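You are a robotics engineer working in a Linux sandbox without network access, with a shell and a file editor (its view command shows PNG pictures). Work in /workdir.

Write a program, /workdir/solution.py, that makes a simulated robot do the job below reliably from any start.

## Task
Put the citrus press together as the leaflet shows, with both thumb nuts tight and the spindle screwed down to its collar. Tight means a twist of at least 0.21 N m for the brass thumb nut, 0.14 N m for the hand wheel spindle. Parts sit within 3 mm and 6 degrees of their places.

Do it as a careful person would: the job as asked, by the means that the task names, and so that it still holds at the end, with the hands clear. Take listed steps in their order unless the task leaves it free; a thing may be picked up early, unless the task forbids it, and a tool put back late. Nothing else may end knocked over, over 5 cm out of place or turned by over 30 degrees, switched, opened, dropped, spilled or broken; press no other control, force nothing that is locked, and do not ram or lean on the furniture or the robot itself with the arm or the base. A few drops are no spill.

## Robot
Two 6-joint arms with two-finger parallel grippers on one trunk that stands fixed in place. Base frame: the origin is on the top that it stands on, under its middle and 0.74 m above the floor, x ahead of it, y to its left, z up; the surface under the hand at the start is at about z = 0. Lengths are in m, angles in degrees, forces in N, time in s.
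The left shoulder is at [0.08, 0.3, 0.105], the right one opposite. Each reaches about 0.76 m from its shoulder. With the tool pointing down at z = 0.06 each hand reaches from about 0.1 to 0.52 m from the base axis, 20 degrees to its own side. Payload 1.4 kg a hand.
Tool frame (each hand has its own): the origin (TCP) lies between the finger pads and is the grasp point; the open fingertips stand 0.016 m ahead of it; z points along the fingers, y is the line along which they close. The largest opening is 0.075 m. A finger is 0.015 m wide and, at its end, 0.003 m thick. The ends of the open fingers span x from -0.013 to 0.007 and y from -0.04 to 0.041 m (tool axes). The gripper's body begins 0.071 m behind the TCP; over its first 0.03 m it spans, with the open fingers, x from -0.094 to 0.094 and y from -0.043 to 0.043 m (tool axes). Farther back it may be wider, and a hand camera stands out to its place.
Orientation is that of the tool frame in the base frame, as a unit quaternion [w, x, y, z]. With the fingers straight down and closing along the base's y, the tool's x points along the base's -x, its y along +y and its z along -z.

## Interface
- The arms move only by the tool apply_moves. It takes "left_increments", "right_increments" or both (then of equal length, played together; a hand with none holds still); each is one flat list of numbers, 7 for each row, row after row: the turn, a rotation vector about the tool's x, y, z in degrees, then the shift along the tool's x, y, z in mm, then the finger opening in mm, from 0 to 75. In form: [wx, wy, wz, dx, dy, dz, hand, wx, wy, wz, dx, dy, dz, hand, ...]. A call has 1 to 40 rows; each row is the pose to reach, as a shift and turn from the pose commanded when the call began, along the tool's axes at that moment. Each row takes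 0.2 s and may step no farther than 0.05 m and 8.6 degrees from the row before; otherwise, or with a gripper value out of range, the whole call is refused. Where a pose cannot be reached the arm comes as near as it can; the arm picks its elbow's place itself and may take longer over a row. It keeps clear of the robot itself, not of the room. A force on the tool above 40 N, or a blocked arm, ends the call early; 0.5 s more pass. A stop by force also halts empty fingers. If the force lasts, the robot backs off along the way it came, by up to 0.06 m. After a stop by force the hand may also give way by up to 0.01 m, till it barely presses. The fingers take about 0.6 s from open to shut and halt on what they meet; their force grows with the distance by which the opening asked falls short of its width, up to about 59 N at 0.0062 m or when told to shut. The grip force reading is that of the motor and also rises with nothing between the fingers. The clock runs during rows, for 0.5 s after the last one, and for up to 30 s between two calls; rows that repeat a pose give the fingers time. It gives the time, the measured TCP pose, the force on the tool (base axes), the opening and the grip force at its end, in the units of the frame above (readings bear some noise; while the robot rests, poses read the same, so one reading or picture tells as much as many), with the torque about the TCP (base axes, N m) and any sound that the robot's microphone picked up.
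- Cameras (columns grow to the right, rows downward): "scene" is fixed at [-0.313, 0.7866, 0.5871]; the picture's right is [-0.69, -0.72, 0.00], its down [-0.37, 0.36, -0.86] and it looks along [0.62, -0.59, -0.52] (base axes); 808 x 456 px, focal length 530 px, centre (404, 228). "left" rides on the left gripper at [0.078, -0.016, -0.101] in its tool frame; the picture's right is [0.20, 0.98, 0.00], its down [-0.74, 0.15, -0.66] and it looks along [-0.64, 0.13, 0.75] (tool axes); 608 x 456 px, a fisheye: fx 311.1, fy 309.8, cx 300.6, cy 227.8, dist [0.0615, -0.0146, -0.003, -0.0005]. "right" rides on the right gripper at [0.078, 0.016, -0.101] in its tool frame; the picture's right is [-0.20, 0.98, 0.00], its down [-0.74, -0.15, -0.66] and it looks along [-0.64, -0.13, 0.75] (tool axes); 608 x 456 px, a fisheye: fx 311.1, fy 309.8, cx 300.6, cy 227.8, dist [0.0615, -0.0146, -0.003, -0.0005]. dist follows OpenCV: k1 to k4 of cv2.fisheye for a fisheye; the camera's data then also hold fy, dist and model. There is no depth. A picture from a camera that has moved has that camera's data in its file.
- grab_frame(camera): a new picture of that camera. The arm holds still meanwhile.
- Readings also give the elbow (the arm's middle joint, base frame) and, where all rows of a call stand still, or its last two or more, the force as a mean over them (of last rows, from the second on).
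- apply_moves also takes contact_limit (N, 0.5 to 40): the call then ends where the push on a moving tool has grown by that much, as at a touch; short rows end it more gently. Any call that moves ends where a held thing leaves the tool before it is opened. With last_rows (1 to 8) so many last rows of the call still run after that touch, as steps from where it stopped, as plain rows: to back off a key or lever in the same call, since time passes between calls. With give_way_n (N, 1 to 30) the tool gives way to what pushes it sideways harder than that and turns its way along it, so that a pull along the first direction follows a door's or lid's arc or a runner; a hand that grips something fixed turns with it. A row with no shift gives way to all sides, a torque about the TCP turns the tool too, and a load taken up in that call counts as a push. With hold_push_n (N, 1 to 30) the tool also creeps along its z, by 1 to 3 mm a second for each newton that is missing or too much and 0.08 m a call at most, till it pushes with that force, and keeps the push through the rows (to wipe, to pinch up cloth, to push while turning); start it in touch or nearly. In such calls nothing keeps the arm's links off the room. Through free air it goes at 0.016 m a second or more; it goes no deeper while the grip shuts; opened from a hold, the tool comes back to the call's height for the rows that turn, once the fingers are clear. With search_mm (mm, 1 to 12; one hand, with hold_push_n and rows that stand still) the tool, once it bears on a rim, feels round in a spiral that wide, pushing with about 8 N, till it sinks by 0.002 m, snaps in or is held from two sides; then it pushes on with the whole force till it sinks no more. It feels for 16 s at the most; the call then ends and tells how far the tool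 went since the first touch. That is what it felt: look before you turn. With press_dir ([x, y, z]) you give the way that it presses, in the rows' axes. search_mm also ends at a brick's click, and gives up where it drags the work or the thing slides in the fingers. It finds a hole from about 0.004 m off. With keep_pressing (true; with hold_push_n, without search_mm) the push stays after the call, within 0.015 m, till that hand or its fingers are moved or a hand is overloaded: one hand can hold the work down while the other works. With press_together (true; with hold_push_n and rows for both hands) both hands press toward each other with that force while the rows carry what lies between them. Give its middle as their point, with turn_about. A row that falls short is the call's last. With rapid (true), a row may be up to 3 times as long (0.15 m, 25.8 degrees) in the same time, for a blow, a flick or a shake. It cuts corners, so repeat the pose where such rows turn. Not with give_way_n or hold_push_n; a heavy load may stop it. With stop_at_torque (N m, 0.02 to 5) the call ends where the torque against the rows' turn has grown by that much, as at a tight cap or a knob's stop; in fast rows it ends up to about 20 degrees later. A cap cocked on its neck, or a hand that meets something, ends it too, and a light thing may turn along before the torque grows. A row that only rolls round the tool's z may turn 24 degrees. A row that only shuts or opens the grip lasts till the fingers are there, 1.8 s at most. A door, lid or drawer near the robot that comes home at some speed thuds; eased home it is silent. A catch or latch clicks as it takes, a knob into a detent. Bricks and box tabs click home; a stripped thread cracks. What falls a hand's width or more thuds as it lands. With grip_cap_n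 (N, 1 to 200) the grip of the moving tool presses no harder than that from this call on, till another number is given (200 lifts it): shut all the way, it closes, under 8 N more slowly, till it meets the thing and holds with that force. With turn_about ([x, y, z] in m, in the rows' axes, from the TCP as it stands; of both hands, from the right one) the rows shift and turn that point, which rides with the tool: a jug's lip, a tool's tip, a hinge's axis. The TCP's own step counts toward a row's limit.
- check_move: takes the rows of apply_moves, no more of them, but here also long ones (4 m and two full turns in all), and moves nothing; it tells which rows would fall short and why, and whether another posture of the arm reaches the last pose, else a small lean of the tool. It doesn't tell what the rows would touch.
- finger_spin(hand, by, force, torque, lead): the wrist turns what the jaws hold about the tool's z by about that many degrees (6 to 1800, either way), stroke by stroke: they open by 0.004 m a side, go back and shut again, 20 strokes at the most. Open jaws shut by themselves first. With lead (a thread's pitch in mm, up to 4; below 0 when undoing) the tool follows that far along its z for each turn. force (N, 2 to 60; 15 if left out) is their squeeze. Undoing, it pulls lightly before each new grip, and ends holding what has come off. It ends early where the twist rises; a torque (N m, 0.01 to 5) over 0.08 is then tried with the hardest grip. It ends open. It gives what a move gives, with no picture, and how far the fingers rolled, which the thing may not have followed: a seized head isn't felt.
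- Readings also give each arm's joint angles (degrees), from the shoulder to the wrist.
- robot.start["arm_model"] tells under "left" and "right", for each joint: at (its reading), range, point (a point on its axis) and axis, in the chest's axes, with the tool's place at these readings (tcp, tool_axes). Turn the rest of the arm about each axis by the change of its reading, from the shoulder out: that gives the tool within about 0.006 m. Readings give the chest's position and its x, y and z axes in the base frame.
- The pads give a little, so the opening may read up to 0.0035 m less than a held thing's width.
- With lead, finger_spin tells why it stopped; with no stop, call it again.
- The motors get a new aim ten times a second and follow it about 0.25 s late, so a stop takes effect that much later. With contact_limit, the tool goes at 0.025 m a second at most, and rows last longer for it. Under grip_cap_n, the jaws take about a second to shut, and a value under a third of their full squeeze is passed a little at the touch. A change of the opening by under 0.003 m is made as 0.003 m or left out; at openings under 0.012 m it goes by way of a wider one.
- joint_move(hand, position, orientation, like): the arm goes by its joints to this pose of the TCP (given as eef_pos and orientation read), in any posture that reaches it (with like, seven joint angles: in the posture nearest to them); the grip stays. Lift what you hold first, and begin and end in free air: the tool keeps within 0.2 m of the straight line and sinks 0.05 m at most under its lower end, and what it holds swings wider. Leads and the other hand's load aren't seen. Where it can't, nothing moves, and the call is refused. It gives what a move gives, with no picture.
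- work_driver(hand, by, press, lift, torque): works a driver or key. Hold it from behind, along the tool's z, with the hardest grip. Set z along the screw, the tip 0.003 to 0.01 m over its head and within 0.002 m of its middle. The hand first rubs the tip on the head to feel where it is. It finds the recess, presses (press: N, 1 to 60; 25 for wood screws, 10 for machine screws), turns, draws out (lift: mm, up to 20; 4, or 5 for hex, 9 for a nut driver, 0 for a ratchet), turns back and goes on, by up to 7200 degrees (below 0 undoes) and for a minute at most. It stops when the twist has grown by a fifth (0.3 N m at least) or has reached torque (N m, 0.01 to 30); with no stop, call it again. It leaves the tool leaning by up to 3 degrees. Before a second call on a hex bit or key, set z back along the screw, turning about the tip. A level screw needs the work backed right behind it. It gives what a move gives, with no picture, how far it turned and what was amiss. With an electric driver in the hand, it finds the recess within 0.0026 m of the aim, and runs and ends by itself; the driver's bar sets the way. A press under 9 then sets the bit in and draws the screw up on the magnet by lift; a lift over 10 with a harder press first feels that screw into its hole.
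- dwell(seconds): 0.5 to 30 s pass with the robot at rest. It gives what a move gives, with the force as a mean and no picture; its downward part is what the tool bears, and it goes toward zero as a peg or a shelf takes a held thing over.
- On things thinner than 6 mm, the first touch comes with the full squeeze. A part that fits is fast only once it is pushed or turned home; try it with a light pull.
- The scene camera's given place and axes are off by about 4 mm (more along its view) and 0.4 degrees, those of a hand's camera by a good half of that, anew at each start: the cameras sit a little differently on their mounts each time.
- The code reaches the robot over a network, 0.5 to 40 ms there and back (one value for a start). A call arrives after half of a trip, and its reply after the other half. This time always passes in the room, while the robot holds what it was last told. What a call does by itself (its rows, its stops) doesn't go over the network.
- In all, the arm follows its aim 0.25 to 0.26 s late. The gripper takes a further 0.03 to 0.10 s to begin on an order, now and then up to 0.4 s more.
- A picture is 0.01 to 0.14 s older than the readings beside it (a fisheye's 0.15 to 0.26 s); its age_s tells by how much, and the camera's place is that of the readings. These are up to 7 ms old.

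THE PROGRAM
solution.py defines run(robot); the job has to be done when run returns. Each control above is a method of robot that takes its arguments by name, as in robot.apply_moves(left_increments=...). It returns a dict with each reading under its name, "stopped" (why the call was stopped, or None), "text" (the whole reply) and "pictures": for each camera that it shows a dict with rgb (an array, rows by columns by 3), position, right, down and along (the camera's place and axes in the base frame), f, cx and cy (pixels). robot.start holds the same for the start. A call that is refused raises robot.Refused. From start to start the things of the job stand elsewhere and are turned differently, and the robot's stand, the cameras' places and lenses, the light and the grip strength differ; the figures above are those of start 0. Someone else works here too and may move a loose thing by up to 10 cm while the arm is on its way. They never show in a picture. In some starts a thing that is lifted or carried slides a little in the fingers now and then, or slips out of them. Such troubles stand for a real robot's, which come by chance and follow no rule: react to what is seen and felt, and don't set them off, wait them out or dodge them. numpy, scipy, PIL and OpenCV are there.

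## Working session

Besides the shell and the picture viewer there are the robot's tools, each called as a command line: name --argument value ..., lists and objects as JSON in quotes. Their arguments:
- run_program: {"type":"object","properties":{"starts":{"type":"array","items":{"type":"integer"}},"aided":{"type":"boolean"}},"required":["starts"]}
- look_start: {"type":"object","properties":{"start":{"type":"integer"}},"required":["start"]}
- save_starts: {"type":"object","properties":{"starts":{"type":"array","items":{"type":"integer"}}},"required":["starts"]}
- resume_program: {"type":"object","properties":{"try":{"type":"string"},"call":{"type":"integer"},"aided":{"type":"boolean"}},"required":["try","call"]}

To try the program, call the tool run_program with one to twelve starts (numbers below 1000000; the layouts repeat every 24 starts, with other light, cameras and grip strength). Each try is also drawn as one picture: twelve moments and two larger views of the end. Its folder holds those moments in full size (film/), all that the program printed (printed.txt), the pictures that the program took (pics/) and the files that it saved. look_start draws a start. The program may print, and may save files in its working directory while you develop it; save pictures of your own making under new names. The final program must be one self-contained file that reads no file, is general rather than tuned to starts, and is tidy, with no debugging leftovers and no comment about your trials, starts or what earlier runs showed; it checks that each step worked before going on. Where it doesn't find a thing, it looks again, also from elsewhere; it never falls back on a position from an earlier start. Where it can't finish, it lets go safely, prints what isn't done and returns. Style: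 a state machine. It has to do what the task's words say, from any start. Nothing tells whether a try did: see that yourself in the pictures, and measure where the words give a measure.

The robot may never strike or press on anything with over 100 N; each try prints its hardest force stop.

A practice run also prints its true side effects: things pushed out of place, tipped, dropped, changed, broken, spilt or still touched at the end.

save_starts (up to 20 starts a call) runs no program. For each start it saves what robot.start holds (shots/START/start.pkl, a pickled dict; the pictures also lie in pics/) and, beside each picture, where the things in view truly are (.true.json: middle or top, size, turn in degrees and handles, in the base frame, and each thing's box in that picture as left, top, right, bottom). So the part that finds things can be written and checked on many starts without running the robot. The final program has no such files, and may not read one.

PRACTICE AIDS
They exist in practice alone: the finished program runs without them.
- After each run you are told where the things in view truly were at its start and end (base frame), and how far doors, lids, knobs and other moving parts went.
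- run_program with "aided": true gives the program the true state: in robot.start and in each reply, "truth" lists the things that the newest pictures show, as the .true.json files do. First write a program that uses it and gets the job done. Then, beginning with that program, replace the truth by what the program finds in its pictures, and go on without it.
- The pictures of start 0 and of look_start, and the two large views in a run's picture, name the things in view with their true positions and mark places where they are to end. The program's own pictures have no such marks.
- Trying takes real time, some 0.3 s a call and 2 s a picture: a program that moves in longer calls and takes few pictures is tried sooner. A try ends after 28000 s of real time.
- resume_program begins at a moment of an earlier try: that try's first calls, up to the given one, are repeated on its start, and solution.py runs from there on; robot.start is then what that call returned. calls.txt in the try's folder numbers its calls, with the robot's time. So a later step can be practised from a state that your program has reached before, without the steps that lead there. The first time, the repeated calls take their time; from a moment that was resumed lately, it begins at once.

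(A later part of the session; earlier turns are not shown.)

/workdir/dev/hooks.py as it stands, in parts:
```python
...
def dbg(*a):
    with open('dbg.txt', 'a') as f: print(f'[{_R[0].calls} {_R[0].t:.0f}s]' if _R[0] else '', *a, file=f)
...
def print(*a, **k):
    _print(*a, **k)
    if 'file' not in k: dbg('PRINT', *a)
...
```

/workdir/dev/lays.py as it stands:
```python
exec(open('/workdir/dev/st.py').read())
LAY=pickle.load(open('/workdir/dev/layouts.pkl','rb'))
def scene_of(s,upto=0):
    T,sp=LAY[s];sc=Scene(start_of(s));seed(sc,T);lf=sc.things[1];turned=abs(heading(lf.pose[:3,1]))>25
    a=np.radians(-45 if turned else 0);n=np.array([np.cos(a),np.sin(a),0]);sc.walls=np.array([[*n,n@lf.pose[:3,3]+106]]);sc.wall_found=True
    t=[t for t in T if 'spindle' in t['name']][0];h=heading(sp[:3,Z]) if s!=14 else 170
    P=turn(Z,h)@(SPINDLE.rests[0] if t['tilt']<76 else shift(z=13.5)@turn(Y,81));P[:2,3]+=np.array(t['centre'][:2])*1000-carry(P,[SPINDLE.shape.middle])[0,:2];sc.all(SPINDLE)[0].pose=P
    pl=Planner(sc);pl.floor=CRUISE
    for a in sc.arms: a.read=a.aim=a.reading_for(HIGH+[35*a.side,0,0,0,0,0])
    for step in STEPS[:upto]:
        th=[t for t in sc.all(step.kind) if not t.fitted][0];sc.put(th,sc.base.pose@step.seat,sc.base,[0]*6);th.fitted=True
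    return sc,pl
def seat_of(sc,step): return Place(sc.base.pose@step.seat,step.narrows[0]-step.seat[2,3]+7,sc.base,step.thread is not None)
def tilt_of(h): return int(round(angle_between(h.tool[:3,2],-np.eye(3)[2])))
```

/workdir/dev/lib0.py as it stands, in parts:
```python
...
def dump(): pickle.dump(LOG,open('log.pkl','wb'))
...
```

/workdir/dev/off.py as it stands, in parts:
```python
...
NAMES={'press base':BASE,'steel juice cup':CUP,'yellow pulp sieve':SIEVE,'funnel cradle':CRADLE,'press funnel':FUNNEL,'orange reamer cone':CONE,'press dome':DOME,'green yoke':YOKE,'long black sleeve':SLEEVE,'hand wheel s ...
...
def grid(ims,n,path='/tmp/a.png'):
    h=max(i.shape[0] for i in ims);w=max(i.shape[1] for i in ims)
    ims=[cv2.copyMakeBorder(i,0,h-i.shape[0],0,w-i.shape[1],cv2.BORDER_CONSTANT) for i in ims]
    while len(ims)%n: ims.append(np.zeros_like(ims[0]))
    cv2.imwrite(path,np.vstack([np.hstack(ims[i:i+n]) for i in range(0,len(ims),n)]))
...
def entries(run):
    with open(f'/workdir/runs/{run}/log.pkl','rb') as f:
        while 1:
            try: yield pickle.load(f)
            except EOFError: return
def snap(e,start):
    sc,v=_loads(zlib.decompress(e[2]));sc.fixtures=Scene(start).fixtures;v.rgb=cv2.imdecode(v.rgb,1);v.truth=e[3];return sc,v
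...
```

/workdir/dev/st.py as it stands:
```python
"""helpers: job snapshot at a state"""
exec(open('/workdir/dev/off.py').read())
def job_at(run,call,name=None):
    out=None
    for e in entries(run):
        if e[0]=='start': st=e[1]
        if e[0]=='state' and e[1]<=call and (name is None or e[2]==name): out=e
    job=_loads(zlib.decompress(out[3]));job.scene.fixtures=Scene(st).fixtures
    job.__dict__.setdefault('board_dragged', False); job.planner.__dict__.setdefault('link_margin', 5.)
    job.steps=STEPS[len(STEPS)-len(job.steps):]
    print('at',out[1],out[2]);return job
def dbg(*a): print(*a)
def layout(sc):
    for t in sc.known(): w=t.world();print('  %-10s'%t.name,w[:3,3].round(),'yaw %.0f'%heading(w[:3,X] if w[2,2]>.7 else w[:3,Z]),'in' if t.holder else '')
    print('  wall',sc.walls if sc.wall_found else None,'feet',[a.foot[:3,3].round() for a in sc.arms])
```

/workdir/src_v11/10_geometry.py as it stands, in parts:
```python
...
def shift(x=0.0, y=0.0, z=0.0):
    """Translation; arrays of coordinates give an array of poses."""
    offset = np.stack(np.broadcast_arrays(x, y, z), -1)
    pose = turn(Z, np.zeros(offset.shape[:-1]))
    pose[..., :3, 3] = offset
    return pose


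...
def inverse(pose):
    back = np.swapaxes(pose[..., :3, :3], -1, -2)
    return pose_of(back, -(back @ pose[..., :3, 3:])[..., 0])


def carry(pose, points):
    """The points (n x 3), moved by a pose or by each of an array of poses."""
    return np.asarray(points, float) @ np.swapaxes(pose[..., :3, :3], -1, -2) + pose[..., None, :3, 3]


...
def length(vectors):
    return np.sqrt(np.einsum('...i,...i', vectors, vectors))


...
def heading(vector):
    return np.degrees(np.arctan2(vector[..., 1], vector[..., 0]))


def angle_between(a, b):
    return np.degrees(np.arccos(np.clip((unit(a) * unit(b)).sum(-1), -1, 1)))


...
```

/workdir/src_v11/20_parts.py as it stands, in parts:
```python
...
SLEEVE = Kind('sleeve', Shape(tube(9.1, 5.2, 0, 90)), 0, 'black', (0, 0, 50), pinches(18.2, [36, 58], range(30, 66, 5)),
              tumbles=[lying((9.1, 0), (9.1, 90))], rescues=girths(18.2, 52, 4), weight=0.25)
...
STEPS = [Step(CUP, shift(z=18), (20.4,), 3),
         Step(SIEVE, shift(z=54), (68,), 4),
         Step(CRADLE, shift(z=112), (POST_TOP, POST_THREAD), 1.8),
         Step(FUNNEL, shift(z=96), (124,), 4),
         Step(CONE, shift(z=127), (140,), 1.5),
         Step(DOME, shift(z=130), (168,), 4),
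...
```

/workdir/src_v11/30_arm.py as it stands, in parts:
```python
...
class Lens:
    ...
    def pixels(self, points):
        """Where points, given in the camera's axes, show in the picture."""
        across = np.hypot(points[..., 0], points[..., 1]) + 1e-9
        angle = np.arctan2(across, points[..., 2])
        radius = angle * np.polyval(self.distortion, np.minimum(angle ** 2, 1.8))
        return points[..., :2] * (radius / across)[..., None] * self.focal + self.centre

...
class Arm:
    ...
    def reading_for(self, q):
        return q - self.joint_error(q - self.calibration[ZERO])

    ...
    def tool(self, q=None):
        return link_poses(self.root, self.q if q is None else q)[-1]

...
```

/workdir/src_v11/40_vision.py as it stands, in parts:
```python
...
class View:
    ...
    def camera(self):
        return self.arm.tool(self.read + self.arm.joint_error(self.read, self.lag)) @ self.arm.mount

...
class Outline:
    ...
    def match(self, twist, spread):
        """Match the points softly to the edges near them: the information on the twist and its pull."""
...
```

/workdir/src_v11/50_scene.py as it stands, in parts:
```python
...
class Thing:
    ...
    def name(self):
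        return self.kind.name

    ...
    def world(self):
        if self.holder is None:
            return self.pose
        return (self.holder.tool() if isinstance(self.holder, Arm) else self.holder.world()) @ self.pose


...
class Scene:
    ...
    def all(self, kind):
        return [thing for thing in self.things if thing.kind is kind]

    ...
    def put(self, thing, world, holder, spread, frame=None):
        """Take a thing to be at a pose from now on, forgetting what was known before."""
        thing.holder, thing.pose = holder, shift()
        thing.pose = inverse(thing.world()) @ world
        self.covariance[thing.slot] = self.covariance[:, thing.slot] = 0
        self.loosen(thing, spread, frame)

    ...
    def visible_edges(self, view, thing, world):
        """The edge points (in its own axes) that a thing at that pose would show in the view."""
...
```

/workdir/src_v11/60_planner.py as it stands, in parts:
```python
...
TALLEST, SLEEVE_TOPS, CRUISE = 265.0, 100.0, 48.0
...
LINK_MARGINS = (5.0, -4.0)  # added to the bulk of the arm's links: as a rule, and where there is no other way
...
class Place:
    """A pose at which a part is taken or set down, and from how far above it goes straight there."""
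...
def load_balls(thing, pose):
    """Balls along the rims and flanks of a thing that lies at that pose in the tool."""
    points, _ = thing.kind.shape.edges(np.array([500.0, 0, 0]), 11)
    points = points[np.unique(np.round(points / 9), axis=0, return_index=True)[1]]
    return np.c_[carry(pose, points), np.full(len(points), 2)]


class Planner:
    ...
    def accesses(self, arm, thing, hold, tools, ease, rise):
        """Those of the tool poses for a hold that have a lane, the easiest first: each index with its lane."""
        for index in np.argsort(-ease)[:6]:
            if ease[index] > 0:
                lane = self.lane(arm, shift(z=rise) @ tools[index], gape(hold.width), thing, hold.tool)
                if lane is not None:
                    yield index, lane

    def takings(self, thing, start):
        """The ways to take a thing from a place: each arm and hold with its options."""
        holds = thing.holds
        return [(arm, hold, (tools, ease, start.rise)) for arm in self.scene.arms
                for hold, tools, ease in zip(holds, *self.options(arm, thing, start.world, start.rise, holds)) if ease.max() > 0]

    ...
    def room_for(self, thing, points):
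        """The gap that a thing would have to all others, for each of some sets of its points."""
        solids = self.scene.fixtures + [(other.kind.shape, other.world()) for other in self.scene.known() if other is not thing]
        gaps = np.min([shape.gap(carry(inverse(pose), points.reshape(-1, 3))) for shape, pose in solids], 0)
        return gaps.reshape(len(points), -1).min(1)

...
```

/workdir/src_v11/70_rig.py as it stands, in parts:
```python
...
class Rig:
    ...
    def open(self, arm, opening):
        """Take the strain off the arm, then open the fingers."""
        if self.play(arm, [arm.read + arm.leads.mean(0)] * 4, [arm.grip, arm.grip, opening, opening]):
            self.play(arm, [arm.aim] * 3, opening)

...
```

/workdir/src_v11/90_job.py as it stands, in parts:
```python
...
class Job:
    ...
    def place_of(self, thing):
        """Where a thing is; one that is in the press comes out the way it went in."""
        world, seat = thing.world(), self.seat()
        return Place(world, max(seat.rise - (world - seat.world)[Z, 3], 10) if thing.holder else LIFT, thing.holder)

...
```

```bash
cd /workdir; cat dev/trk.py dev/slips.py dev/feas.py; grep -l "Looking again" runs/0{1[2-9],2*}_*/printed.txt | while read f; do echo $f $(grep -E "Looking again|:" $f | sort | uniq -c | tr '\n' ';' | cut -c1-220); done
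```

```text
"""trk.py RUN name [c0 c1]: true places of a thing whenever they change"""
exec(open('/workdir/dev/off.py').read())
last=None;c0,c1=map(int,sys.argv[3:5]) if len(sys.argv)>3 else (0,1e9)
for e in entries(sys.argv[1]):
    if e[0]=='view' and c0<=e[1]<=c1:
        t=[((np.array(t['centre'])*1000).round().astype(int).tolist(),t['yaw'],t['tilt']) for t in e[3] or [] if sys.argv[2] in t['name']]
        if t and t!=last: print(e[1],*t);last=t
"""slips.py RUNS: each slip-out, and the part's true pose in the following pictures"""
exec(open('/workdir/dev/off.py').read())
import re
for run in sys.argv[1:]:
    run=run.split('/')[-1]
    try: L=open(f'/workdir/runs/{run}/dbg.txt').read().split('\n')
    except: continue
    part=None;ev=[]
    for l in L:
        m=re.match(r'\[(\d+) \d+s\] reach (\w+) (\w+) tilt (\d+)',l)
        if m: part=m.group(2);info=m.group(3,4)
        m=re.match(r'\[(\d+) \d+s\] PRINT (\w+): .*(left the tool|not in the hand)',l)
        if m and m.group(2) not in('tighten','finish'): ev.append((int(m.group(1)),m.group(2),part,info))
    if not ev: continue
    E=[(e[0],e[1],e[3] if e[0]=='view' else e[4] if e[0]=='call' else None) for e in entries(run) if e[0] in('view','call')]
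    for c,state,part,info in ev:
        pos=[np.array(r[info[0]+'_eef_pos'])*1000 for k,n,r in E if k=='call' and n<=c and 'left_eef_pos' in r][-1]
        bef=[t for k,n,T in E if k=='view' and n<c for t in T or [] if part in NAMES.get(t['name'],BASE).name][-1]
        aft=[t for k,n,T in E if k=='view' and c<n<c+14 for t in T or [] if part in NAMES.get(t['name'],BASE).name]
        f=lambda t:(np.round(np.array(t['centre'])*1000).astype(int).tolist(),t['yaw'],t['tilt'])
        print(run,c,state,part,info,'tool',pos.round(),'before',f(bef),'after',sorted({str(f(t)) for t in aft})[:3])
exec(open('/workdir/dev/lays.py').read())
for s in map(int,sys.argv[1:]):
    sc,pl=scene_of(s);out=[];t0=time.time()
    for a in sc.arms: a.read=a.aim=a.reading_for(a.aside)
    for n,step in enumerate(STEPS):
        c=[t for t in sc.all(step.kind) if not t.fitted];goal=seat_of(sc,step);th=c[0]
        r=pl.fetch({t:Place(t.world()) for t in c},goal)
        if not r and n>7:
            d=pl.drag(th);out.append('DRAG' if d else 'NODRAG')
            if d: sc.all(BOARD)[0].pose=d[2].world;r=pl.fetch({t:Place(t.world()) for t in c},goal)
        if r:
            th,arm,hold,spot=r;e=max(x[2][1].max() for x in pl.takings(th,Place(th.world())) if x[0] is arm and x[1] is hold)
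            if n>7 or spot or e<22 or pl.link_margin<0: out.append('%s:%s%d/%.0f%s%s'%(th.name[:3],arm.name[0],tilt_of(hold),e,'+RELAY' if spot else '','!' if pl.link_margin<0 else ''))
        else: out.append(th.name.upper()+':NONE')
        if step.thread:
            b=pl.best_swing(th,goal);out.append('(%s%d %d)'%(b[0].name[0],tilt_of(b[1]),b[3].max()) if b else '(NOSWING)')
        sc.put(th,goal.world,sc.base,[0]*6);th.fitted=True
    print(s,round(time.time()-t0)," ".join(out),flush=True)
runs/017_start13/printed.txt 1 Looking again for the sieve.;
runs/017_start14/printed.txt 3 Looking again for the cup.; 1 Not done: cup, sieve, cradle, funnel, cone, dome, sleeve, sleeve, yoke, nut, nut, spindle; 5 search: the cup is not to be found;
runs/017_start16/printed.txt 1 Looking again for the cradle.; 3 Looking again for the spindle.; 1 grasp: the right arm was stopped (stopped in row 7 (right hand): the held thing left the tool; the commanded pose is now the measured o
runs/017_start17/printed.txt 8 Looking again for the yoke.; 1 Not done: yoke, nut, nut, spindle;
runs/017_start18/printed.txt 1 Looking again for the cup.; 1 Looking again for the dome.; 1 Looking again for the spindle.; 1 Looking again for the yoke.; 1 grasp: the fingers have not closed on the dome as they should;
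runs/018_start24/printed.txt 1 Looking again for the dome.; 1 Looking again for the spindle.; 1 reach: the left arm was stopped (left hand out of reach, approached as far as the arm can: row 2 (row 2: the arm would meet the robot's b
runs/018_start25/printed.txt 1 Looking again for the dome.; 1 Looking again for the nut.; 1 finish: the left arm was stopped (stopped in row 11 (left hand): the held thing left the tool; the commanded pose is now the measured one);
runs/018_start26/printed.txt 2 Looking again for the cup.; 1 Not done: cup, sieve, cradle, funnel, cone, dome, sleeve, sleeve, yoke, nut, nut, spindle; 1 grasp: the right arm was stopped (stopped in row 14 (right hand): the held thin
runs/018_start27/printed.txt 1 Looking again for the yoke.; 1 Not done: spindle; 2 screw: the spindle does not show on its thread; 4 take_up: the spindle does not show on its thread; 1 tighten: the left arm was stopped (sto
runs/018_start29/printed.txt 8 Looking again for the cradle.; 1 Not done: cradle, funnel, cone, dome, sleeve, sleeve, yoke, nut, nut, spindle;
runs/018_start30/printed.txt 1 Looking again for the yoke.; 1 Not done: yoke, nut, nut, spindle; 5 deliver: the left hand finds no way there for the yoke; 1 grasp: the left arm was stopped (stopped in row 10 (left hand): the hel
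runs/018_start31/printed.txt 1 Looking again for the spindle.;
runs/018_start34/printed.txt 1 Looking again for the cradle.;
runs/018_start41/printed.txt 2 Looking again for the cup.; 1 grasp: the left arm was stopped (stopped in row 12 (left hand): the held thing left the tool; the commanded pose is now the measured one); 1 reach: the left arm was stopped
runs/019_start38/printed.txt 2 Looking again for the spindle.;
runs/019_start42/printed.txt 5 Looking again for the cone.; 1 Not done: cone, dome, sleeve, sleeve, yoke, nut, nut, spindle; 2 check: the cone does not sit as it should; 1 search: the right arm was stopped (right hand out of rea
runs/019_start44/printed.txt 1 Looking again for the cone.; 1 Looking again for the spindle.; 1 deliver: the left arm was stopped (stopped in row 5 (left hand): the held thing left the tool; the commanded pose is now the measured one
runs/019_start59/printed.txt 5 Looking again for the spindle.; 1 Not done: spindle; 1 reach: the fingers do not get round the spindle; 2 reach: the right arm cannot reach there; 1 reach: there is no room for the hand at the
runs/020_start59/printed.txt 1 Looking again for the spindle.;
runs/021_start48/printed.txt 1 Looking again for the spindle.;
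runs/021_start51/printed.txt 1 Looking again for the dome.; 1 grasp: the fingers have not closed on the dome as they should;
runs/021_start62/printed.txt 1 Looking again for the funnel.;
runs/021_start66/printed.txt 1 Looking again for the yoke.;
runs/021_start83/printed.txt 1 Looking again for the funnel.; 1 Looking again for the spindle.;
runs/022_start54/printed.txt 8 Looking again for the cup.; 1 Not done: cup, sieve, cradle, funnel, cone, dome, sleeve, sleeve, yoke, nut, nut, spindle;
runs/022_start56/printed.txt 4 Looking again for the cup.; 1 Not done: cup, sieve, cradle, funnel, cone, dome, sleeve, sleeve, yoke, nut, nut, spindle; 2 grasp: the fingers have not closed on the cup as they should; 1 grasp: the
runs/022_start57/printed.txt 1 Looking again for the funnel.; 4 Looking again for the nut.; 1 Looking again for the spindle.; 1 deliver: the funnel is not in the hand; 1 deliver: the nut is not in the hand;
runs/022_start58/printed.txt 7 Looking again for the dome.; 1 Looking again for the sieve.; 1 Not done: dome, sleeve, sleeve, yoke, nut, nut, spindle; 1 deliver: the dome is not in the hand; 1 deliver: the sieve is not in t
runs/022_start60/printed.txt 1 Looking again for the cone.; 1 Looking again for the dome.; 9 Looking again for the sleeve.; 1 Not done: sleeve, yoke, nut, nut, spindle; 1 deliver: the cone is not in the hand; 1 deliver
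runs/022_start61/printed.txt 1 Looking again for the cradle.; 1 Looking again for the funnel.; 1 Not done: funnel, cone, dome, sleeve, sleeve, yoke, nut, nut, spindle; 1 check: the funnel does not sit as it should; 5 choose
runs/022_start63/printed.txt 7 Looking again for the dome.; 1 Not done: dome, sleeve, sleeve, yoke, nut, nut, spindle; 1 deliver: the dome is not in the hand;
runs/022_start64/printed.txt 2 Looking again for the sleeve.; 1 Not done: sleeve, yoke, nut, nut, spindle; 1 deliver: the sleeve is not in the hand; 6 reach: the right hand finds no way there for the sleeve; 1 reach: there
runs/022_start67/printed.txt 1 Looking again for the cup.; 1 Not done: cone, dome, sleeve, sleeve, yoke, nut, nut, spindle; 1 deliver: the cone is not in the hand; 1 deliver: the cup is not in the hand; 15 recover: the right
runs/022_start68/printed.txt 1 Looking again for the funnel.; 1 Not done: funnel, cone, dome, sleeve, sleeve, yoke, nut, nut, spindle; 1 check: the funnel does not sit as it should; 4 choose: no hand can take the funnel out agai
runs/022_start69/printed.txt 1 Looking again for the dome.; 1 Looking again for the nut.; 1 Looking again for the sieve.; 1 deliver: the dome is not in the hand; 1 deliver: the nut is not in the hand; 1 deliver: the si
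```

```bash
cd /workdir; cat > dev/moved.py <<'EOF'
"""moved.py RUNS: things that were moved by the other worker"""
exec(open('/workdir/dev/off.py').read())
import re
for run in sys.argv[1:]:
    run=run.rstrip('/').split('/')[-1]
    try: E=[(e[0],e[1],e[3] if e[0]=='view' else e[2] if e[0]=='state' else None) for e in entries(run) if e[0] in('view','state')]
    except Exception as x: continue
    first={};gr=[];out=[];done=set()
    L=open(f'/workdir/runs/{run}/dbg.txt').read().split('\n');part=None;G={}
    for l in L:
        m=re.match(r'\[(\d+) \d+s\] reach (\w+)',l)
        if m: part=m.group(2)
        m=re.match(r'\[(\d+) \d+s\] grasp',l)
        if m: G.setdefault(part,int(m.group(1)))
    for k,c,T in E:
        if k!='view': continue
        for t in T or []:
            if t['name'] not in NAMES: continue
            n=NAMES[t['name']].name.split()[-1];p=np.array(t['centre'])*1000
            if n in('nut','sleeve'):
                continue
            if n not in first: first[n]=(p,t['yaw'])
            if c<=G.get(n,1e9) and length(p-first[n][0])>8 and n not in done:
                done.add(n);out.append('%s@%d %s->%s d%.0f yaw%+.0f'%(n,c,first[n][0][:2].round().astype(int).tolist(),p[:2].round().astype(int).tolist(),length(p-first[n][0]),t['yaw']-first[n][1]))
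    print(run,len(G),*out,flush=True)
EOF
python3 dev/moved.py runs/01[789]_* runs/02[12]_*
```

```text
017_start12 10
017_start13 10 sieve@74 [168, 388]->[198, 466] d84 yaw+3
017_start14 0
017_start15 10
017_start16 10 cradle@73 [315, 376]->[363, 403] d55 yaw-3
017_start17 7
017_start18 10 yoke@355 [408, 485]->[420, 422] d64 yaw-1
017_start19 10
017_start20 8
017_start21 10
017_start22 9
017_start23 10
018_start24 10 dome@194 [346, -336]->[316, -366] d42 yaw-3 spindle@532 [220, -296]->[247, -322] d37 yaw-26
018_start25 10
018_start26 1
018_start27 10 yoke@286 [439, 122]->[429, 194] d73 yaw+0 base@682 [324, -65]->[351, -63] d27 yaw-67
018_start28 10
018_start29 2
018_start30 8
018_start31 10 spindle@525 [440, 41]->[454, 8] d36 yaw-56
018_start32 10
018_start33 9
018_start34 10 cradle@109 [344, 173]->[295, 217] d66 yaw+1
018_start41 10
019_start36 10
019_start37 10
019_start38 10 spindle@485 [494, -49]->[507, -75] d29 yaw-82
019_start39 10
019_start40 10
019_start42 5
019_start43 10
019_start44 10 cone@170 [360, -176]->[266, -158] d96 yaw+0
019_start45 10
019_start46 10
019_start47 10
019_start59 9 dome@221 [112, -145]->[142, -192] d56 yaw-3
021_start48 10 spindle@484 [220, -296]->[216, -283] d14 yaw+99
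021_start49 10
021_start50 10
021_start51 10
021_start53 10
021_start54 8
021_start55 10
021_start62 10 funnel@135 [182, 147]->[179, 95] d52 yaw+1
021_start65 10
021_start66 10 yoke@256 [408, 485]->[405, 546] d61 yaw+0
021_start83 11 funnel@150 [499, 289]->[425, 273] d76 yaw-2 board@582 [531, 76]->[507, 105] d38 yaw-13
022_start54 0 cup@64 [174, 331]->[139, 270] d70 yaw+5
022_start56 1
022_start57 11 spindle@455 [206, -214]->[158, -217] d48 yaw+214 board@482 [327, -188]->[309, -219] d36 yaw-1
022_start58 6
022_start60 7 dome@194 [432, -151]->[392, -222] d81 yaw-5
022_start61 4
022_start63 6
022_start64 7
022_start67 5
022_start68 4
022_start69 10
022_start76 10
```

```bash
cd /workdir; cat runs/022_start56/printed.txt | cut -c1-200; grep -v "see " runs/022_start56/dbg.txt | cut -c1-200 | sed -n 4,80p; python3 dev/trk.py 022_start56 cup | head -30; cat dev/see.py
```

```text
grasp: the left arm was stopped (stopped in row 11 (left hand): the held thing left the tool; the commanded pose is now the measured one)
Looking again for the cup.
reach: there is no room for the hand at the cup
Looking again for the cup.
Looking again for the cup.
grasp: the fingers have not closed on the cup as they should
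grasp: the fingers have not closed on the cup as they should
Looking again for the cup.
Not done: cup, sieve, cradle, funnel, cone, dome, sleeve, sleeve, yoke, nut, nut, spindle
time 463 cpu 75 left ['cup', 'sieve']
[100 276s] choose cpu 51
[100 276s] reach cup left tilt 40 w 56  cpu 51
[106 297s] grasp cpu 52
[107 299s]   gripped cup 56.0 of 56
[108 301s] PRINT grasp: the left arm was stopped (stopped in row 11 (left hand): the held thing left the tool; the commanded pose is now the measured one)
[108 301s] recover cpu 52
[110 305s] PRINT Looking again for the cup.
[110 305s] search cpu 52
[116 320s] choose cpu 55
[116 320s] reach cup left tilt 90 w 55 relay cpu 56
[119 333s] PRINT reach: there is no room for the hand at the cup
[119 333s] recover cpu 57
[121 337s] choose cpu 57
[121 337s] PRINT Looking again for the cup.
[121 337s] search cpu 57
[127 348s] choose cpu 60
[127 348s] reach cup left tilt 56 w 55  cpu 60
[130 355s] PRINT Looking again for the cup.
[130 355s] search cpu 60
[136 378s] choose cpu 63
[136 378s] reach cup left tilt 44 w 55  cpu 63
[142 388s] grasp cpu 64
[143 390s]   gripped cup 47.0 of 55
[143 390s] PRINT grasp: the fingers have not closed on the cup as they should
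[143 390s] recover cpu 64
[145 394s] choose cpu 64
[145 394s] reach cup left tilt 56 w 55  cpu 64
[151 404s] grasp cpu 65
[152 405s]   gripped cup 47.3 of 55
[152 405s] PRINT grasp: the fingers have not closed on the cup as they should
[152 405s] recover cpu 65
[154 409s] choose cpu 65
[154 409s] reach cup left tilt 78 w 55 relay cpu 67
[157 420s] PRINT Looking again for the cup.
[157 420s] search cpu 68
[170 455s] choose cpu 75
[170 455s] finish cpu 75
[171 463s] PRINT Not done: cup, sieve, cradle, funnel, cone, dome, sleeve, sleeve, yoke, nut, nut, spindle
7 ([270, 344, 25], -161.0, 0)
112 ([322, 399, 27], 152.0, 86)
147 ([318, 401, 27], 157.0, 86)
156 ([317, 399, 27], 162.0, 87)
"""see.py RUN call[:zoom] ... -> /tmp/a.png : pictures with the scene (after measuring) drawn in"""
exec(open('/workdir/dev/off.py').read())
run=sys.argv[1];want={int(a.split(':')[0]):a.split(':')[1:] for a in sys.argv[2:]};ims=[]
for e in entries(run):
    if e[0]=='start': st=e[1]
    if e[0]=='view' and e[1] in want:
        sc,v=snap(e,st);o=sc.measure(v);z=want[e[1]]
        print(e[1],v.arm.name,{t.name:(round(float(s.agreement),2),s.count) for t,s in o.items()})
        if z:
            th=[t for t in sc.known() if t.name.startswith(z[0])];held=[t for t in th if isinstance(t.holder,Arm)]
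            u=[v.lens.pixels(carry(inverse(v.camera())@t.world(),[t.kind.shape.middle]))[0] for t in held or th]
            u=min(u,key=lambda u:length(u-v.lens.centre));k=int(z[1]) if len(z)>1 else 4
            im=overlay(sc,v,k,flip=False);x,y=(u*k).astype(int);x=np.clip(x,300,im.shape[1]-300);y=np.clip(y,225,im.shape[0]-225)
            im=cv2.rotate(im[y-225:y+225,x-300:x+300],cv2.ROTATE_180)
        else: im=overlay(sc,v,1)
        ims.append(cv2.putText(im.copy(),str(e[1]),(5,20),0,.6,(0,255,255),2))
grid(ims,2 if len(ims)>1 else 1)
```

```bash
cd /workdir; python3 dev/see.py 022_start56 118:cup:2 129:cup:2 138:cup:2 141:cup:2 150:cup:2 156:cup:2; grep -E "^\[(11[6-9]|12[7-9]|13[6-9]|14[0-9]|15[0-7]) " runs/022_start56/dbg.txt | cut -c1-150
```

```text
129 left {'base': (0.55, 203), 'leaflet': (0.68, 67), 'yoke': (0.7, 203), 'cup': (0.19, 67)}
138 left {'base': (0.23, 470), 'leaflet': (0.79, 96), 'peg board': (0.74, 70), 'yoke': (0.61, 267), 'sieve': (0.72, 105), 'nut': (0.72, 15), 'funnel': (0.66, 230), 'cup': (0.58, 164)}
141 left {'base': (0.57, 299), 'leaflet': (0.81, 32), 'yoke': (0.64, 287), 'funnel': (0.62, 234), 'cup': (0.47, 264)}
150 left {'base': (0.56, 169), 'yoke': (0.6, 334), 'funnel': (0.55, 234), 'cup': (0.24, 133)}
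156 left {'base': (0.57, 481), 'leaflet': (0.61, 115), 'peg board': (0.71, 77), 'yoke': (0.66, 248), 'sleeve': (0.72, 42), 'spindle': (0.4, 32), 'funnel': (0.72, 169), 'cup': (0.13, 196)}
[116 320s] choose cpu 55
[116 320s] reach cup left tilt 90 w 55 relay cpu 56
[119 333s]     see 119 l cup:0.04
[119 333s]     see 119 l cup:0.14
[119 333s]     see 119 l cup:0.39
[119 333s]     see 119 l base:0.60 leaf:0.76 peg :0.86 siev:0.69 nut:0.52 spin:0.32
[119 333s] PRINT reach: there is no room for the hand at the cup
[119 333s] recover cpu 57
[127 348s] choose cpu 60
[127 348s] reach cup left tilt 56 w 55  cpu 60
[129 353s]     see 129 l cup:0.19
[129 353s]     see 129 l cup:0.28
[129 353s]     see 129 l cup:0.31
[129 353s]     see 129 l base:0.56 leaf:0.68 yoke:0.70
[136 378s] choose cpu 63
[136 378s] reach cup left tilt 44 w 55  cpu 63
[138 382s]     see 138 l cup:0.62
[138 382s]     see 138 l base:0.63 leaf:0.78 peg :0.79 yoke:0.63 siev:0.73 nut:0.70 nut:0.71 funn:0.65
[141 387s]     see 141 l cup:0.33
[141 387s]     see 141 l cup:0.54
[141 387s]     see 141 l cup:0.54
[141 387s]     see 141 l base:0.56 leaf:0.81 yoke:0.64 funn:0.62
[142 388s] grasp cpu 64
[143 390s]   gripped cup 47.0 of 55
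[143 390s] PRINT grasp: the fingers have not closed on the cup as they should
[143 390s] recover cpu 64
[145 394s] choose cpu 64
[145 394s] reach cup left tilt 56 w 55  cpu 64
[147 396s]     see 147 l cup:0.22
[147 396s]     see 147 l cup:0.31
[147 396s]     see 147 l cup:0.35
[147 396s]     see 147 l base:0.46 leaf:0.86 yoke:0.60 siev:0.75 funn:0.66
[150 402s]     see 150 l cup:0.27
[150 402s]     see 150 l cup:0.28
[150 402s]     see 150 l cup:0.27
[150 402s]     see 150 l base:0.56 yoke:0.60 funn:0.55
[151 404s] grasp cpu 65
[152 405s]   gripped cup 47.3 of 55
[152 405s] PRINT grasp: the fingers have not closed on the cup as they should
[152 405s] recover cpu 65
[154 409s] choose cpu 65
[154 409s] reach cup left tilt 78 w 55 relay cpu 67
[156 418s]     see 156 l cup:0.14
[156 418s]     see 156 l cup:0.18
[156 418s]     see 156 l cup:0.18
[156 418s]     see 156 l base:0.57 leaf:0.61 peg :0.71 yoke:0.66 slee:0.72 slee:0.72 spin:0.40 funn:0.72
[157 420s] PRINT Looking again for the cup.
[157 420s] search cpu 68
```

View /tmp/a.png

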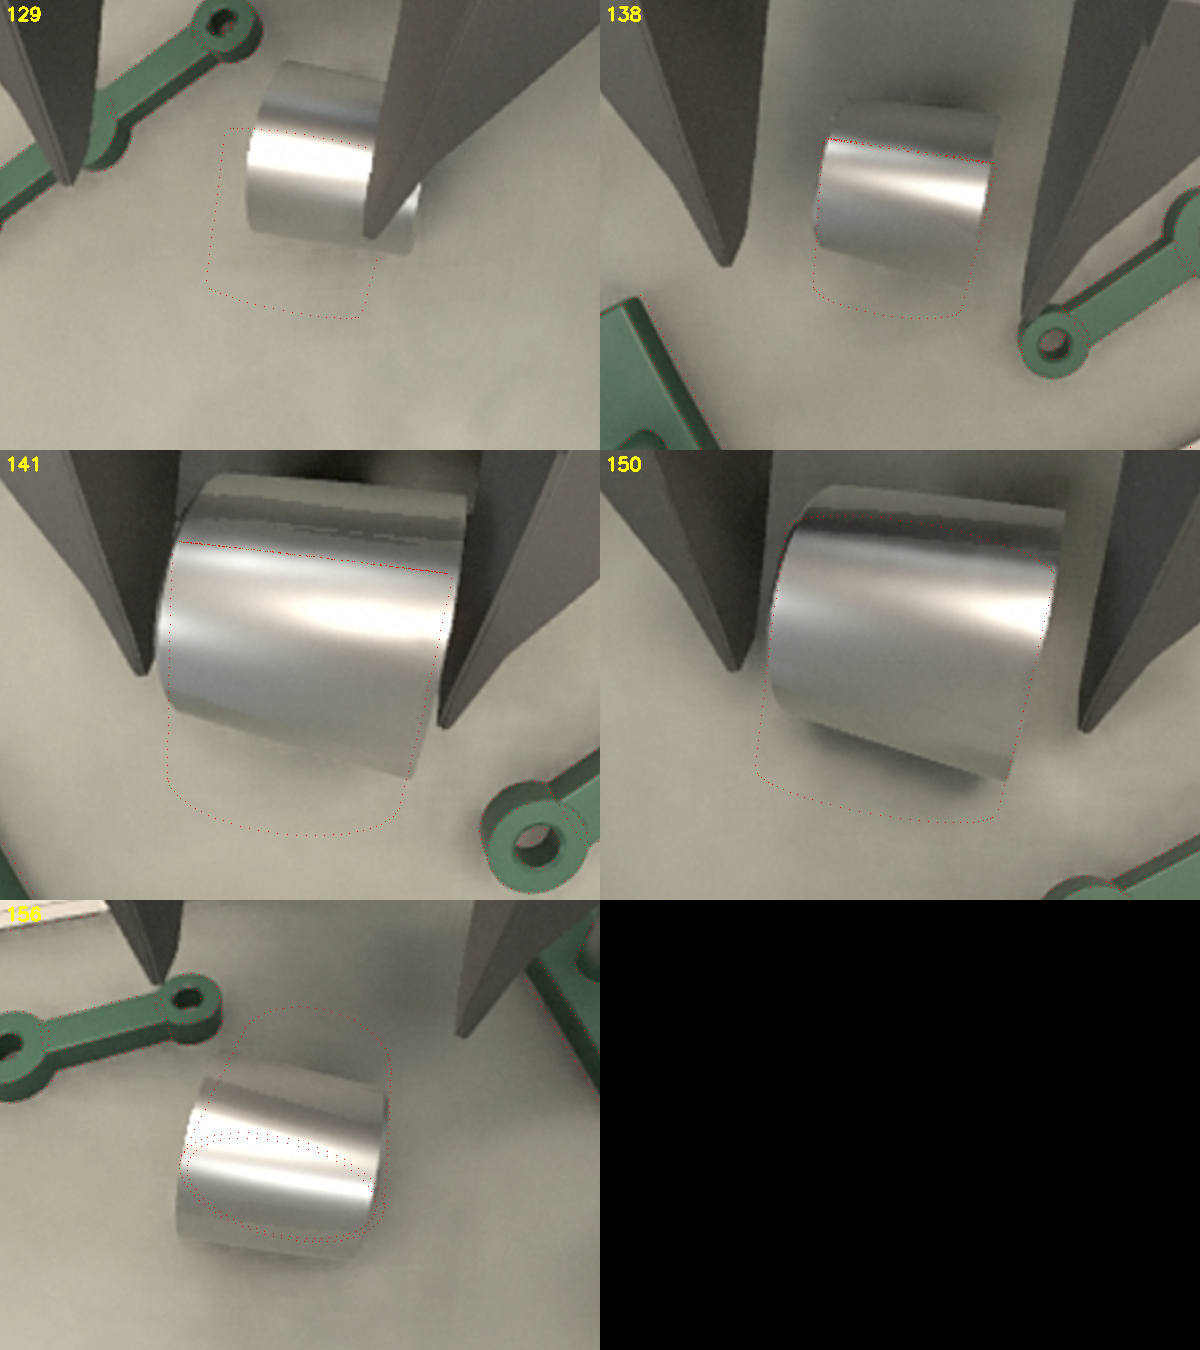

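```bash
cd /workdir; python3 dev/slips.py runs/01[3-9]_* runs/021_* runs/022_start56 2>&1 | cut -c1-260; for r in 58:dome 63:dome 61:funnel 68:funnel 57:nut 64:sleeve 60:sleeve 67:cone; do echo == $r; python3 dev/trk.py 022_start${r%:*} ${r#*:} | tail -6 | cut -c1-150; done
```

```text
015_start4 340 line_up yoke ('left', '44') tool [277. -55. 142.] before ([278, -112, 87], 83.0, 21) after ['([231, -83, 7], 39.0, 0)', '([271, -121, 96], 81.0, 21)']
015_start9 177 give_up cradle ('left', '44') tool [310. 212. 191.] before ([350, 84, 152], 47.0, 0) after []
017_start16 521 grasp spindle ('right', '76') tool [ 427. -176.   71.] before ([398, -168, 21], 171.0, 81) after ['([393, -167, 21], 122.0, 81)']
017_start18 98 grasp cup ('left', '20') tool [505. 202.  94.] before ([510, 209, 25], 90.0, 0) after ['([507, 211, 25], 94.0, 0)']
018_start25 190 grasp dome ('right', '10') tool [ 279. -279.  110.] before ([280, -277, 29], 61.0, 0) after ['([279, -256, 29], 48.0, 0)']
018_start26 65 grasp cup ('right', '40') tool [192. 233. 119.] before ([187, 243, 25], -99.0, 0) after ['([250, 289, 27], -54.0, 86)']
018_start30 295 grasp yoke ('left', '44') tool [123.  74.  96.] before ([122, 72, 7], -71.0, 0) after ['([121, 76, 7], -77.0, 0)']
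018_start41 64 grasp cup ('left', '40') tool [448. 480. 116.] before ([449, 483, 25], -4.0, 0) after ['([414, 493, 25], -1.0, 0)']
019_start44 537 deliver spindle ('left', '76') tool [389. 120. 195.] before ([336, 63, 85], -81.0, 72) after ['([406, 162, 16], 139.0, 72)']
022_start56 108 grasp cup ('left', '40') tool [270. 343. 117.] before ([270, 344, 25], -161.0, 0) after ['([322, 399, 27], 152.0, 86)']
== 58:dome
7 ([245, -521, 29], 122.0, 0)
244 ([215, -389, 24], -177.0, 123)
== 63:dome
7 ([132, -183, 29], 134.0, 0)
193 ([192, -212, 24], 81.0, 124)
== 61:funnel
7 ([277, 499, 6], -94.0, 0) ([248, -96, 22], -163.0, 0)
119 ([307, 450, 6], -95.0, 0) ([248, -96, 22], -163.0, 0)
134 ([305, 448, 78], -94.0, 0) ([248, -96, 22], -163.0, 0)
138 ([269, 121, 253], -91.0, 0) ([248, -96, 22], -163.0, 0)
150 ([270, 121, 118], -91.0, 0) ([248, -96, 22], -163.0, 0)
168 ([270, 121, 118], -91.0, 0) ([227, -168, 22], 132.0, 180)
== 68:funnel
7 ([74, 508, 6], -13.0, 0) ([140, 124, 22], -175.0, 0)
104 ([71, 512, 76], -6.0, 0) ([140, 124, 22], -175.0, 0)
108 ([314, 271, 253], -91.0, 1) ([140, 124, 22], -175.0, 0)
115 ([315, 272, 253], -90.0, 0) ([140, 124, 22], -175.0, 0)
124 ([314, 271, 118], -90.0, 0) ([140, 124, 22], -175.0, 0)
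140 ([314, 271, 118], -90.0, 0) ([78, 163, 22], -81.0, 180)
== 57:nut
553 ([399, 137, 236], 150.0, 0) ([300, 32, 236], 85.0, 180)
557 ([399, 137, 236], 150.0, 0) ([300, 32, 236], 39.0, 180)
565 ([399, 137, 236], 150.0, 0) ([301, 32, 236], 39.0, 180)
572 ([399, 137, 236], 150.0, 0) ([300, 32, 236], -5.0, 180)
577 ([399, 137, 236], 150.0, 0) ([300, 32, 236], -49.0, 180)
705 ([399, 137, 236], 150.0, 0) ([299, 32, 236], -50.0, 180)
== 64:sleeve
7 ([347, -162, 55], -90.0, 0) ([348, -214, 55], -90.0, 0)
218 ([348, -162, 55], -90.0, 0) ([348, -214, 55], -90.0, 0)
232 ([349, -161, 55], -87.0, 0) ([341, -251, 57], -63.0, 57)
247 ([349, -161, 127], -87.0, 0) ([341, -251, 57], -63.0, 57)
251 ([441, 29, 293], -81.0, 1) ([341, -251, 57], -63.0, 57)
264 ([443, 28, 169], -82.0, 0) ([341, -251, 57], -63.0, 57)
== 60:sleeve
7 ([425, 89, 55], -89.0, 0) ([427, 37, 55], -89.0, 0)
253 ([425, 90, 55], -88.0, 0) ([652, 54, 9], -72.0, 90)
264 ([424, 90, 126], -89.0, 0) ([652, 54, 9], -72.0, 90)
268 ([294, 206, 292], -139.0, 0) ([652, 54, 9], -72.0, 90)
273 ([295, 204, 294], -140.0, 1) ([652, 54, 9], -72.0, 90)
281 ([295, 204, 169], -140.0, 0) ([652, 54, 9], -72.0, 90)
== 67:cone
7 ([140, -166, 21], 8.0, 0)
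```

```bash
cd /workdir; for r in 58 63; do echo == $r; awk '/TEST DROP dome/{f=1} f' runs/022_start$r/dbg.txt | grep -v "see .*base" | cut -c1-120 | head -50; done; echo == 67;  awk '/TEST DROP cone/{f=1} f' runs/022_start67/dbg.txt | cut -c1-160 | head -12
```

```text
== 58
[238 507s] TEST DROP dome [ 242.51 -495.61   86.91] tilt 24.462959844351495
[240 510s] deliver cpu 54
[240 510s] PRINT deliver: the dome is not in the hand
[240 510s] recover cpu 54
[242 514s] PRINT Looking again for the dome.
[242 514s] search cpu 54
[248 525s] choose cpu 57
[248 525s] PRINT Looking again for the dome.
[248 525s] search cpu 61
[254 543s] choose cpu 65
[254 543s] PRINT Looking again for the dome.
[254 543s] search cpu 70
[260 562s] choose cpu 74
[260 562s] PRINT Looking again for the dome.
[260 562s] search cpu 78
[266 583s] choose cpu 82
[266 583s] PRINT Looking again for the dome.
[266 583s] search cpu 87
[272 604s] choose cpu 90
[272 604s] PRINT Looking again for the dome.
[272 604s] search cpu 95
[278 621s] choose cpu 99
[278 621s] PRINT Looking again for the dome.
[278 621s] search cpu 103
[284 636s] choose cpu 107
[284 636s] finish cpu 107
[285 641s] PRINT Not done: dome, sleeve, sleeve, yoke, nut, nut, spindle
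== 63
[187 414s] TEST DROP dome [ 108.12 -221.35  112.95] tilt 54.6642138304359
[189 417s] deliver cpu 47
[189 417s] PRINT deliver: the dome is not in the hand
[189 417s] recover cpu 47
[191 420s] PRINT Looking again for the dome.
[191 420s] search cpu 47
[197 430s] choose cpu 51
[197 430s] PRINT Looking again for the dome.
[197 430s] search cpu 62
[203 456s] choose cpu 66
[203 456s] PRINT Looking again for the dome.
[203 456s] search cpu 77
[209 484s] choose cpu 80
[209 484s] PRINT Looking again for the dome.
[209 484s] search cpu 93
[215 512s] choose cpu 96
[215 512s] PRINT Looking again for the dome.
[215 512s] search cpu 108
[221 539s] choose cpu 111
[221 539s] PRINT Looking again for the dome.
[221 539s] search cpu 123
[228 572s] choose cpu 127
[228 572s] PRINT Looking again for the dome.
[228 572s] search cpu 139
[234 599s] choose cpu 143
[234 599s] finish cpu 143
[235 608s] PRINT Not done: dome, sleeve, sleeve, yoke, nut, nut, spindle
== 67
[184 380s] TEST DROP cone [ 116.28 -165.21   90.88] tilt 53.81595563919257
[186 383s] deliver cpu 43
[186 383s] PRINT deliver: the cone is not in the hand
[186 383s] recover cpu 43
[187 385s] PRINT recover: the right arm cannot reach there
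[187 385s] recover cpu 43
[188 386s] PRINT recover: the right arm cannot reach there
[188 386s] recover cpu 43
[189 388s] PRINT recover: the right arm cannot reach there
[189 388s] recover cpu 43
[190 389s] PRINT recover: the right arm cannot reach there
[190 389s] recover cpu 43
```

```bash
cd /workdir; cat > /tmp/t1.py <<'EOF'
exec(open('/workdir/dev/st.py').read())
for run,calls,name in (('022_start58',(248,254,260,266),'dome'),('022_start63',(197,203,209,215),'dome'),('022_start54',(73,),'cup')):
    for c in calls:
        job=job_at(run,c,'choose');sc=job.scene;th=[t for t in sc.things if t.name==name][0];w=th.world()
        print(run,c,carry(w,[th.kind.shape.middle]).round(),'tilt %.0f'%angle_between(w[:3,Z],np.eye(3)[Z]),'head %.0f'%heading(w[:3,Z]),'agr %.2f'%th.agreement,th.dropped)
    pl=job.planner;pl.floor=CRUISE
    tk=pl.takings(th,job.place_of(th));print([(a.name[0],int(round(angle_between(h.tool[:3,2],-np.eye(3)[2]))),round(o[1].max())) for a,h,o in tk]);layout(sc)
EOF
python3 /tmp/t1.py
```

```text
at 248 choose
022_start58 248 [[ 215. -389.   24.]] tilt 123 head -51 agr 0.54 True
at 254 choose
022_start58 254 [[ 215. -389.   24.]] tilt 123 head -51 agr 0.50 True
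at 260 choose
022_start58 260 [[ 216. -388.   25.]] tilt 122 head -51 agr 0.54 True
at 266 choose
022_start58 266 [[ 215. -388.   24.]] tilt 123 head -50 agr 0.63 True
[('r', 104, 25), ('r', 116, 27)]
  base       [ 345. -128.    0.] yaw 74 
  leaflet    [582. 134.   0.] yaw -94 
  peg board  [ 399. -357.   -0.] yaw -106 
  yoke       [430. 106.  -0.] yaw 92 
  sieve      [ 345. -128.   55.] yaw -61 in
  cone       [ 346. -127.  129.] yaw 52 in
  nut        [ 295. -299.   -0.] yaw 0 
  nut        [ 214. -339.   -0.] yaw -0 
  sleeve     [ 402. -348.   10.] yaw -106 
  sleeve     [ 415. -297.   10.] yaw -106 
  spindle    [ 483. -312.    4.] yaw 98 
  cradle     [ 344. -128.  112.] yaw 74 in
  funnel     [ 345. -128.   96.] yaw 134 in
  cup        [ 346. -128.   19.] yaw 14 in
  dome       [ 200. -369.   40.] yaw -50 
  wall [[  1.    -0.     0.   687.65]] feet [array([ 60., 300.,  -0.]), array([  60., -300.,   -0.])]
at 197 choose
022_start63 197 [[ 197. -207.   25.]] tilt 122 head 175 agr 0.46 True
at 203 choose
022_start63 203 [[ 198. -207.   24.]] tilt 123 head 178 agr 0.54 True
at 209 choose
022_start63 209 [[ 200. -207.   25.]] tilt 123 head 179 agr 0.51 True
at 215 choose
022_start63 215 [[ 198. -207.   24.]] tilt 124 head 178 agr 0.56 True
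[('l', 138, 3), ('l', 126, 16), ('l', 114, 21), ('l', 102, 24), ('l', 90, 17), ('l', 78, 10), ('l', 104, 19), ('l', 116, 24), ('r', 138, 25), ('r', 126, 30), ('r', 114, 31), ('r', 102, 30), ('r', 90, 14), ('r', 104, 11)]
  base       [415. 141.   0.] yaw 79 
  leaflet    [591. 479.   0.] yaw -90 
  peg board  [ 410. -114.   -0.] yaw -63 
  yoke       [414. 512.  -0.] yaw 102 
  sieve      [416. 141.  54.] yaw 34 in
  cone       [415. 140. 127.] yaw 139 in
  nut        [263. 125.  -0.] yaw 0 
  nut        [ 264. -214.   -0.] yaw 0 
  sleeve     [383. -60.   9.] yaw -64 
  sleeve     [ 405. -105.   10.] yaw -64 
  spindle    [ 422. -219.    3.] yaw 13 
  cradle     [415. 140. 112.] yaw -101 in
  funnel     [416. 141.  96.] yaw -56 in
  cup        [415. 141.  18.] yaw 34 in
  dome       [ 222. -208.   40.] yaw 178 
  wall [[  1.     0.01   0.   701.16]] feet [array([ 60., 300.,   0.]), array([  60., -300.,    0.])]
at 73 choose
022_start54 73 [[134. 274.  25.]] tilt 0 head -38 agr 0.76 False
[]
  base       [314. 235.  -0.] yaw 76 
  leaflet    [561. 428.   0.] yaw -92 
  peg board  [506.  23.  -0.] yaw -119 
  yoke       [406. 475.  -0.] yaw 93 
  sieve      [132. 453.  -0.] yaw 0 
  cone       [ 67. -94.  -0.] yaw -0 
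  nut        [488. 167.   0.] yaw 0 
  nut        [ 289. -135.   -0.] yaw 0 
  sleeve     [537.  80.  10.] yaw -119 
  sleeve     [512.  34.  10.] yaw -119 
  spindle    [ 335. -291.    4.] yaw 109 
  cradle     [325. 444.  -0.] yaw 90 
  funnel     [139.  11.   0.] yaw -0 
  cup        [134. 274.   0.] yaw 0 
  dome       [295.  52.  -0.] yaw 0 
  wall [[  1.     0.01   0.   670.59]] feet [array([ 60., 300.,   0.]), array([  60., -300.,    0.])]
```

```bash
cd /workdir; cat > dev/mcmove.py <<'EOF'
"""mcmove.py N LAYOUTS: can a part that was moved by 4..10 cm still be taken?"""
exec(open('/workdir/dev/lays.py').read())
N=int(sys.argv[1]);bad=[];tot=0
def can(pl,th):
    for pl.link_margin in LINK_MARGINS:
        tk=pl.takings(th,Place(th.world()))
        for arm,hold,end in sorted(tk,key=lambda t:-t[2][1].max())[:6]:
            if any(pl.accesses(arm,th,hold,*end)): return end[1].max()
    return 0
for s in map(int,sys.argv[2:]):
    sc,pl=scene_of(s);rng=np.random.default_rng(s)
    for a in sc.arms: a.read=a.aim=a.reading_for(a.aside)
    for n,step in enumerate(STEPS):
        th=[t for t in sc.all(step.kind) if not t.fitted][0];home=th.pose
        for k in range(N*(step.kind is not SLEEVE)):
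            for _ in range(50):
                d,a=rng.uniform(40,100),rng.uniform(0,2*np.pi);p=shift(d*np.cos(a),d*np.sin(a))@home
                if pl.room_for(th,carry(p[None],load_balls(th,shift())[:,:3]))[0]>8 and sc.walls[0,3]-sc.walls[0,:3]@p[:3,3]>110: break
            else: continue
            th.pose=p;tot+=1;e=can(pl,th)
            if not e:
                print(s,n,th.name,p[:2,3].round(),'feet',[round(length(p[:3,3]-a.foot[:3,3])) for a in sc.arms],'gap %.0f'%pl.room_for(th,carry(p[None],load_balls(th,shift())[:,:3]))[0],flush=True);bad.append((s,n,p))
        sc.put(th,seat_of(sc,step).world,sc.base,[0]*6);th.fitted=True
print('bad',len(bad),'of',tot);pickle.dump(bad,open('/tmp/bad_%s.pkl'%sys.argv[2],'wb'))
EOF
export OMP_NUM_THREADS=1 OPENBLAS_NUM_THREADS=1; time (python3 dev/mcmove.py 4 0 1 2 3 4 5 6 7 8 9 10 11 > /tmp/m0.txt & python3 dev/mcmove.py 4 12 13 14 15 16 17 18 19 20 21 22 23 > /tmp/m1.txt; wait); cat /tmp/m0.txt /tmp/m1.txt
```

```text
4 4 cone [611.  28.] feet [615, 642] gap 70
4 8 yoke [623. 261.] feet [564, 795] gap 28
4 8 yoke [615. 263.] feet [556, 791] gap 19
5 8 yoke [722. 346.] feet [663, 925] gap 48
6 0 cup [130. 375.] feet [103, 679] gap 9
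bad 5 of 480
13 1 sieve [134. 364.] feet [98, 668] gap 11
17 8 yoke [631. 234.] feet [575, 782] gap 27
18 11 spindle [ 500. -103.] feet [596, 482] gap 31
18 11 spindle [507. -85.] feet [590, 495] gap 34
18 11 spindle [ 542. -110.] feet [633, 518] gap 74
18 11 spindle [ 509. -175.] feet [654, 466] gap 56
bad 6 of 480
real	0m24.057s
user	0m46.315s
sys	0m0.866s
```

```bash
cd /workdir; cat > dev/fallen.py <<'EOF'
"""helpers: views of a fallen part"""
exec(open('/workdir/dev/st.py').read())
def fallen(run,name,c0,c1,at):
    job=job_at(run,at);sc=job.scene;V=[];T=None
    for e in entries(run):
        if e[0]=='start': st=e[1]
        if e[0]=='view' and c0<=e[1]<=c1:
            v=snap(e,st)[1];v.arm=sc.arms[v.arm.side<0];v.lens=v.arm.lens;v.call=e[1];V.append(v)
            t=[t for t in v.truth or [] if name in t['name'] and t['centre'][2]<.07 and 'cradle' not in t['name']]
            T=T or t
    th=[t for t in sc.things if t.name==name and not t.fitted][0];th.dropped=True
    for a in sc.arms: a.load=None
    return job,sc,th,V,T[0]
def brief(th):
    w=th.world();return '%s tilt %3.0f head %4.0f'%(carry(w,[th.kind.shape.middle])[0].round(),angle_between(w[:3,Z],np.eye(3)[Z]),heading(w[:3,Z]))
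EOF
cat > /tmp/t2.py <<'EOF'
exec(open('/workdir/dev/fallen.py').read())
job,sc,th,V,T=fallen('022_start56','cup',110,146,116)
print(T,brief(th))
c=np.array(T['centre'])*1000
sc.put(th,shift(*c[:2]),None,np.zeros(6));ims=[]
for v in V:
    cam=v.camera();n=len(sc.visible_edges(v,th,th.world())[0]);ray=cam[:3,3]-c
    print(v.call,v.arm.name,n,'dist %.0f elev %.0f az %.0f'%(length(ray),90-angle_between(ray,np.eye(3)[Z]),heading(ray)))
    if n>30:
        u=v.lens.pixels(carry(inverse(cam),[c]))[0];im=cv2.resize(v.rgb[:,:,::-1],None,fx=2,fy=2,interpolation=cv2.INTER_CUBIC);im=cv2.copyMakeBorder(im,150,150,150,150,0)
        x,y=(u*2).astype(int);ims.append(cv2.putText(cv2.rotate(im[y:y+300,x:x+300],cv2.ROTATE_180),str(v.call),(5,20),0,.6,(0,255,255),2))
grid(ims,4)
EOF
python3 /tmp/t2.py
```

```text
at 116 reach
{'name': 'steel juice cup', 'centre': [0.322, 0.399, 0.027], 'size': [0.058, 0.058, 0.05], 'yaw': 152.0, 'tilt': 86, 'foot_top_z': [-0.011, 0.066]} [502. 260.  26.] tilt  90 head   89
112 left 127 dist 340 elev 68 az -127
114 left 144 dist 292 elev 51 az -85
116 left 140 dist 322 elev 72 az -150
119 left 0 dist 242 elev 47 az -22
123 left 0 dist 310 elev 51 az -26
125 left 89 dist 310 elev 75 az -97
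127 left 163 dist 263 elev 66 az -129
129 left 124 dist 202 elev 77 az -163
132 left 115 dist 311 elev 84 az -150
134 left 80 dist 274 elev 82 az 69
136 left 115 dist 361 elev 54 az 175
138 left 176 dist 207 elev 85 az 103
141 left 273 dist 130 elev 83 az 108
```

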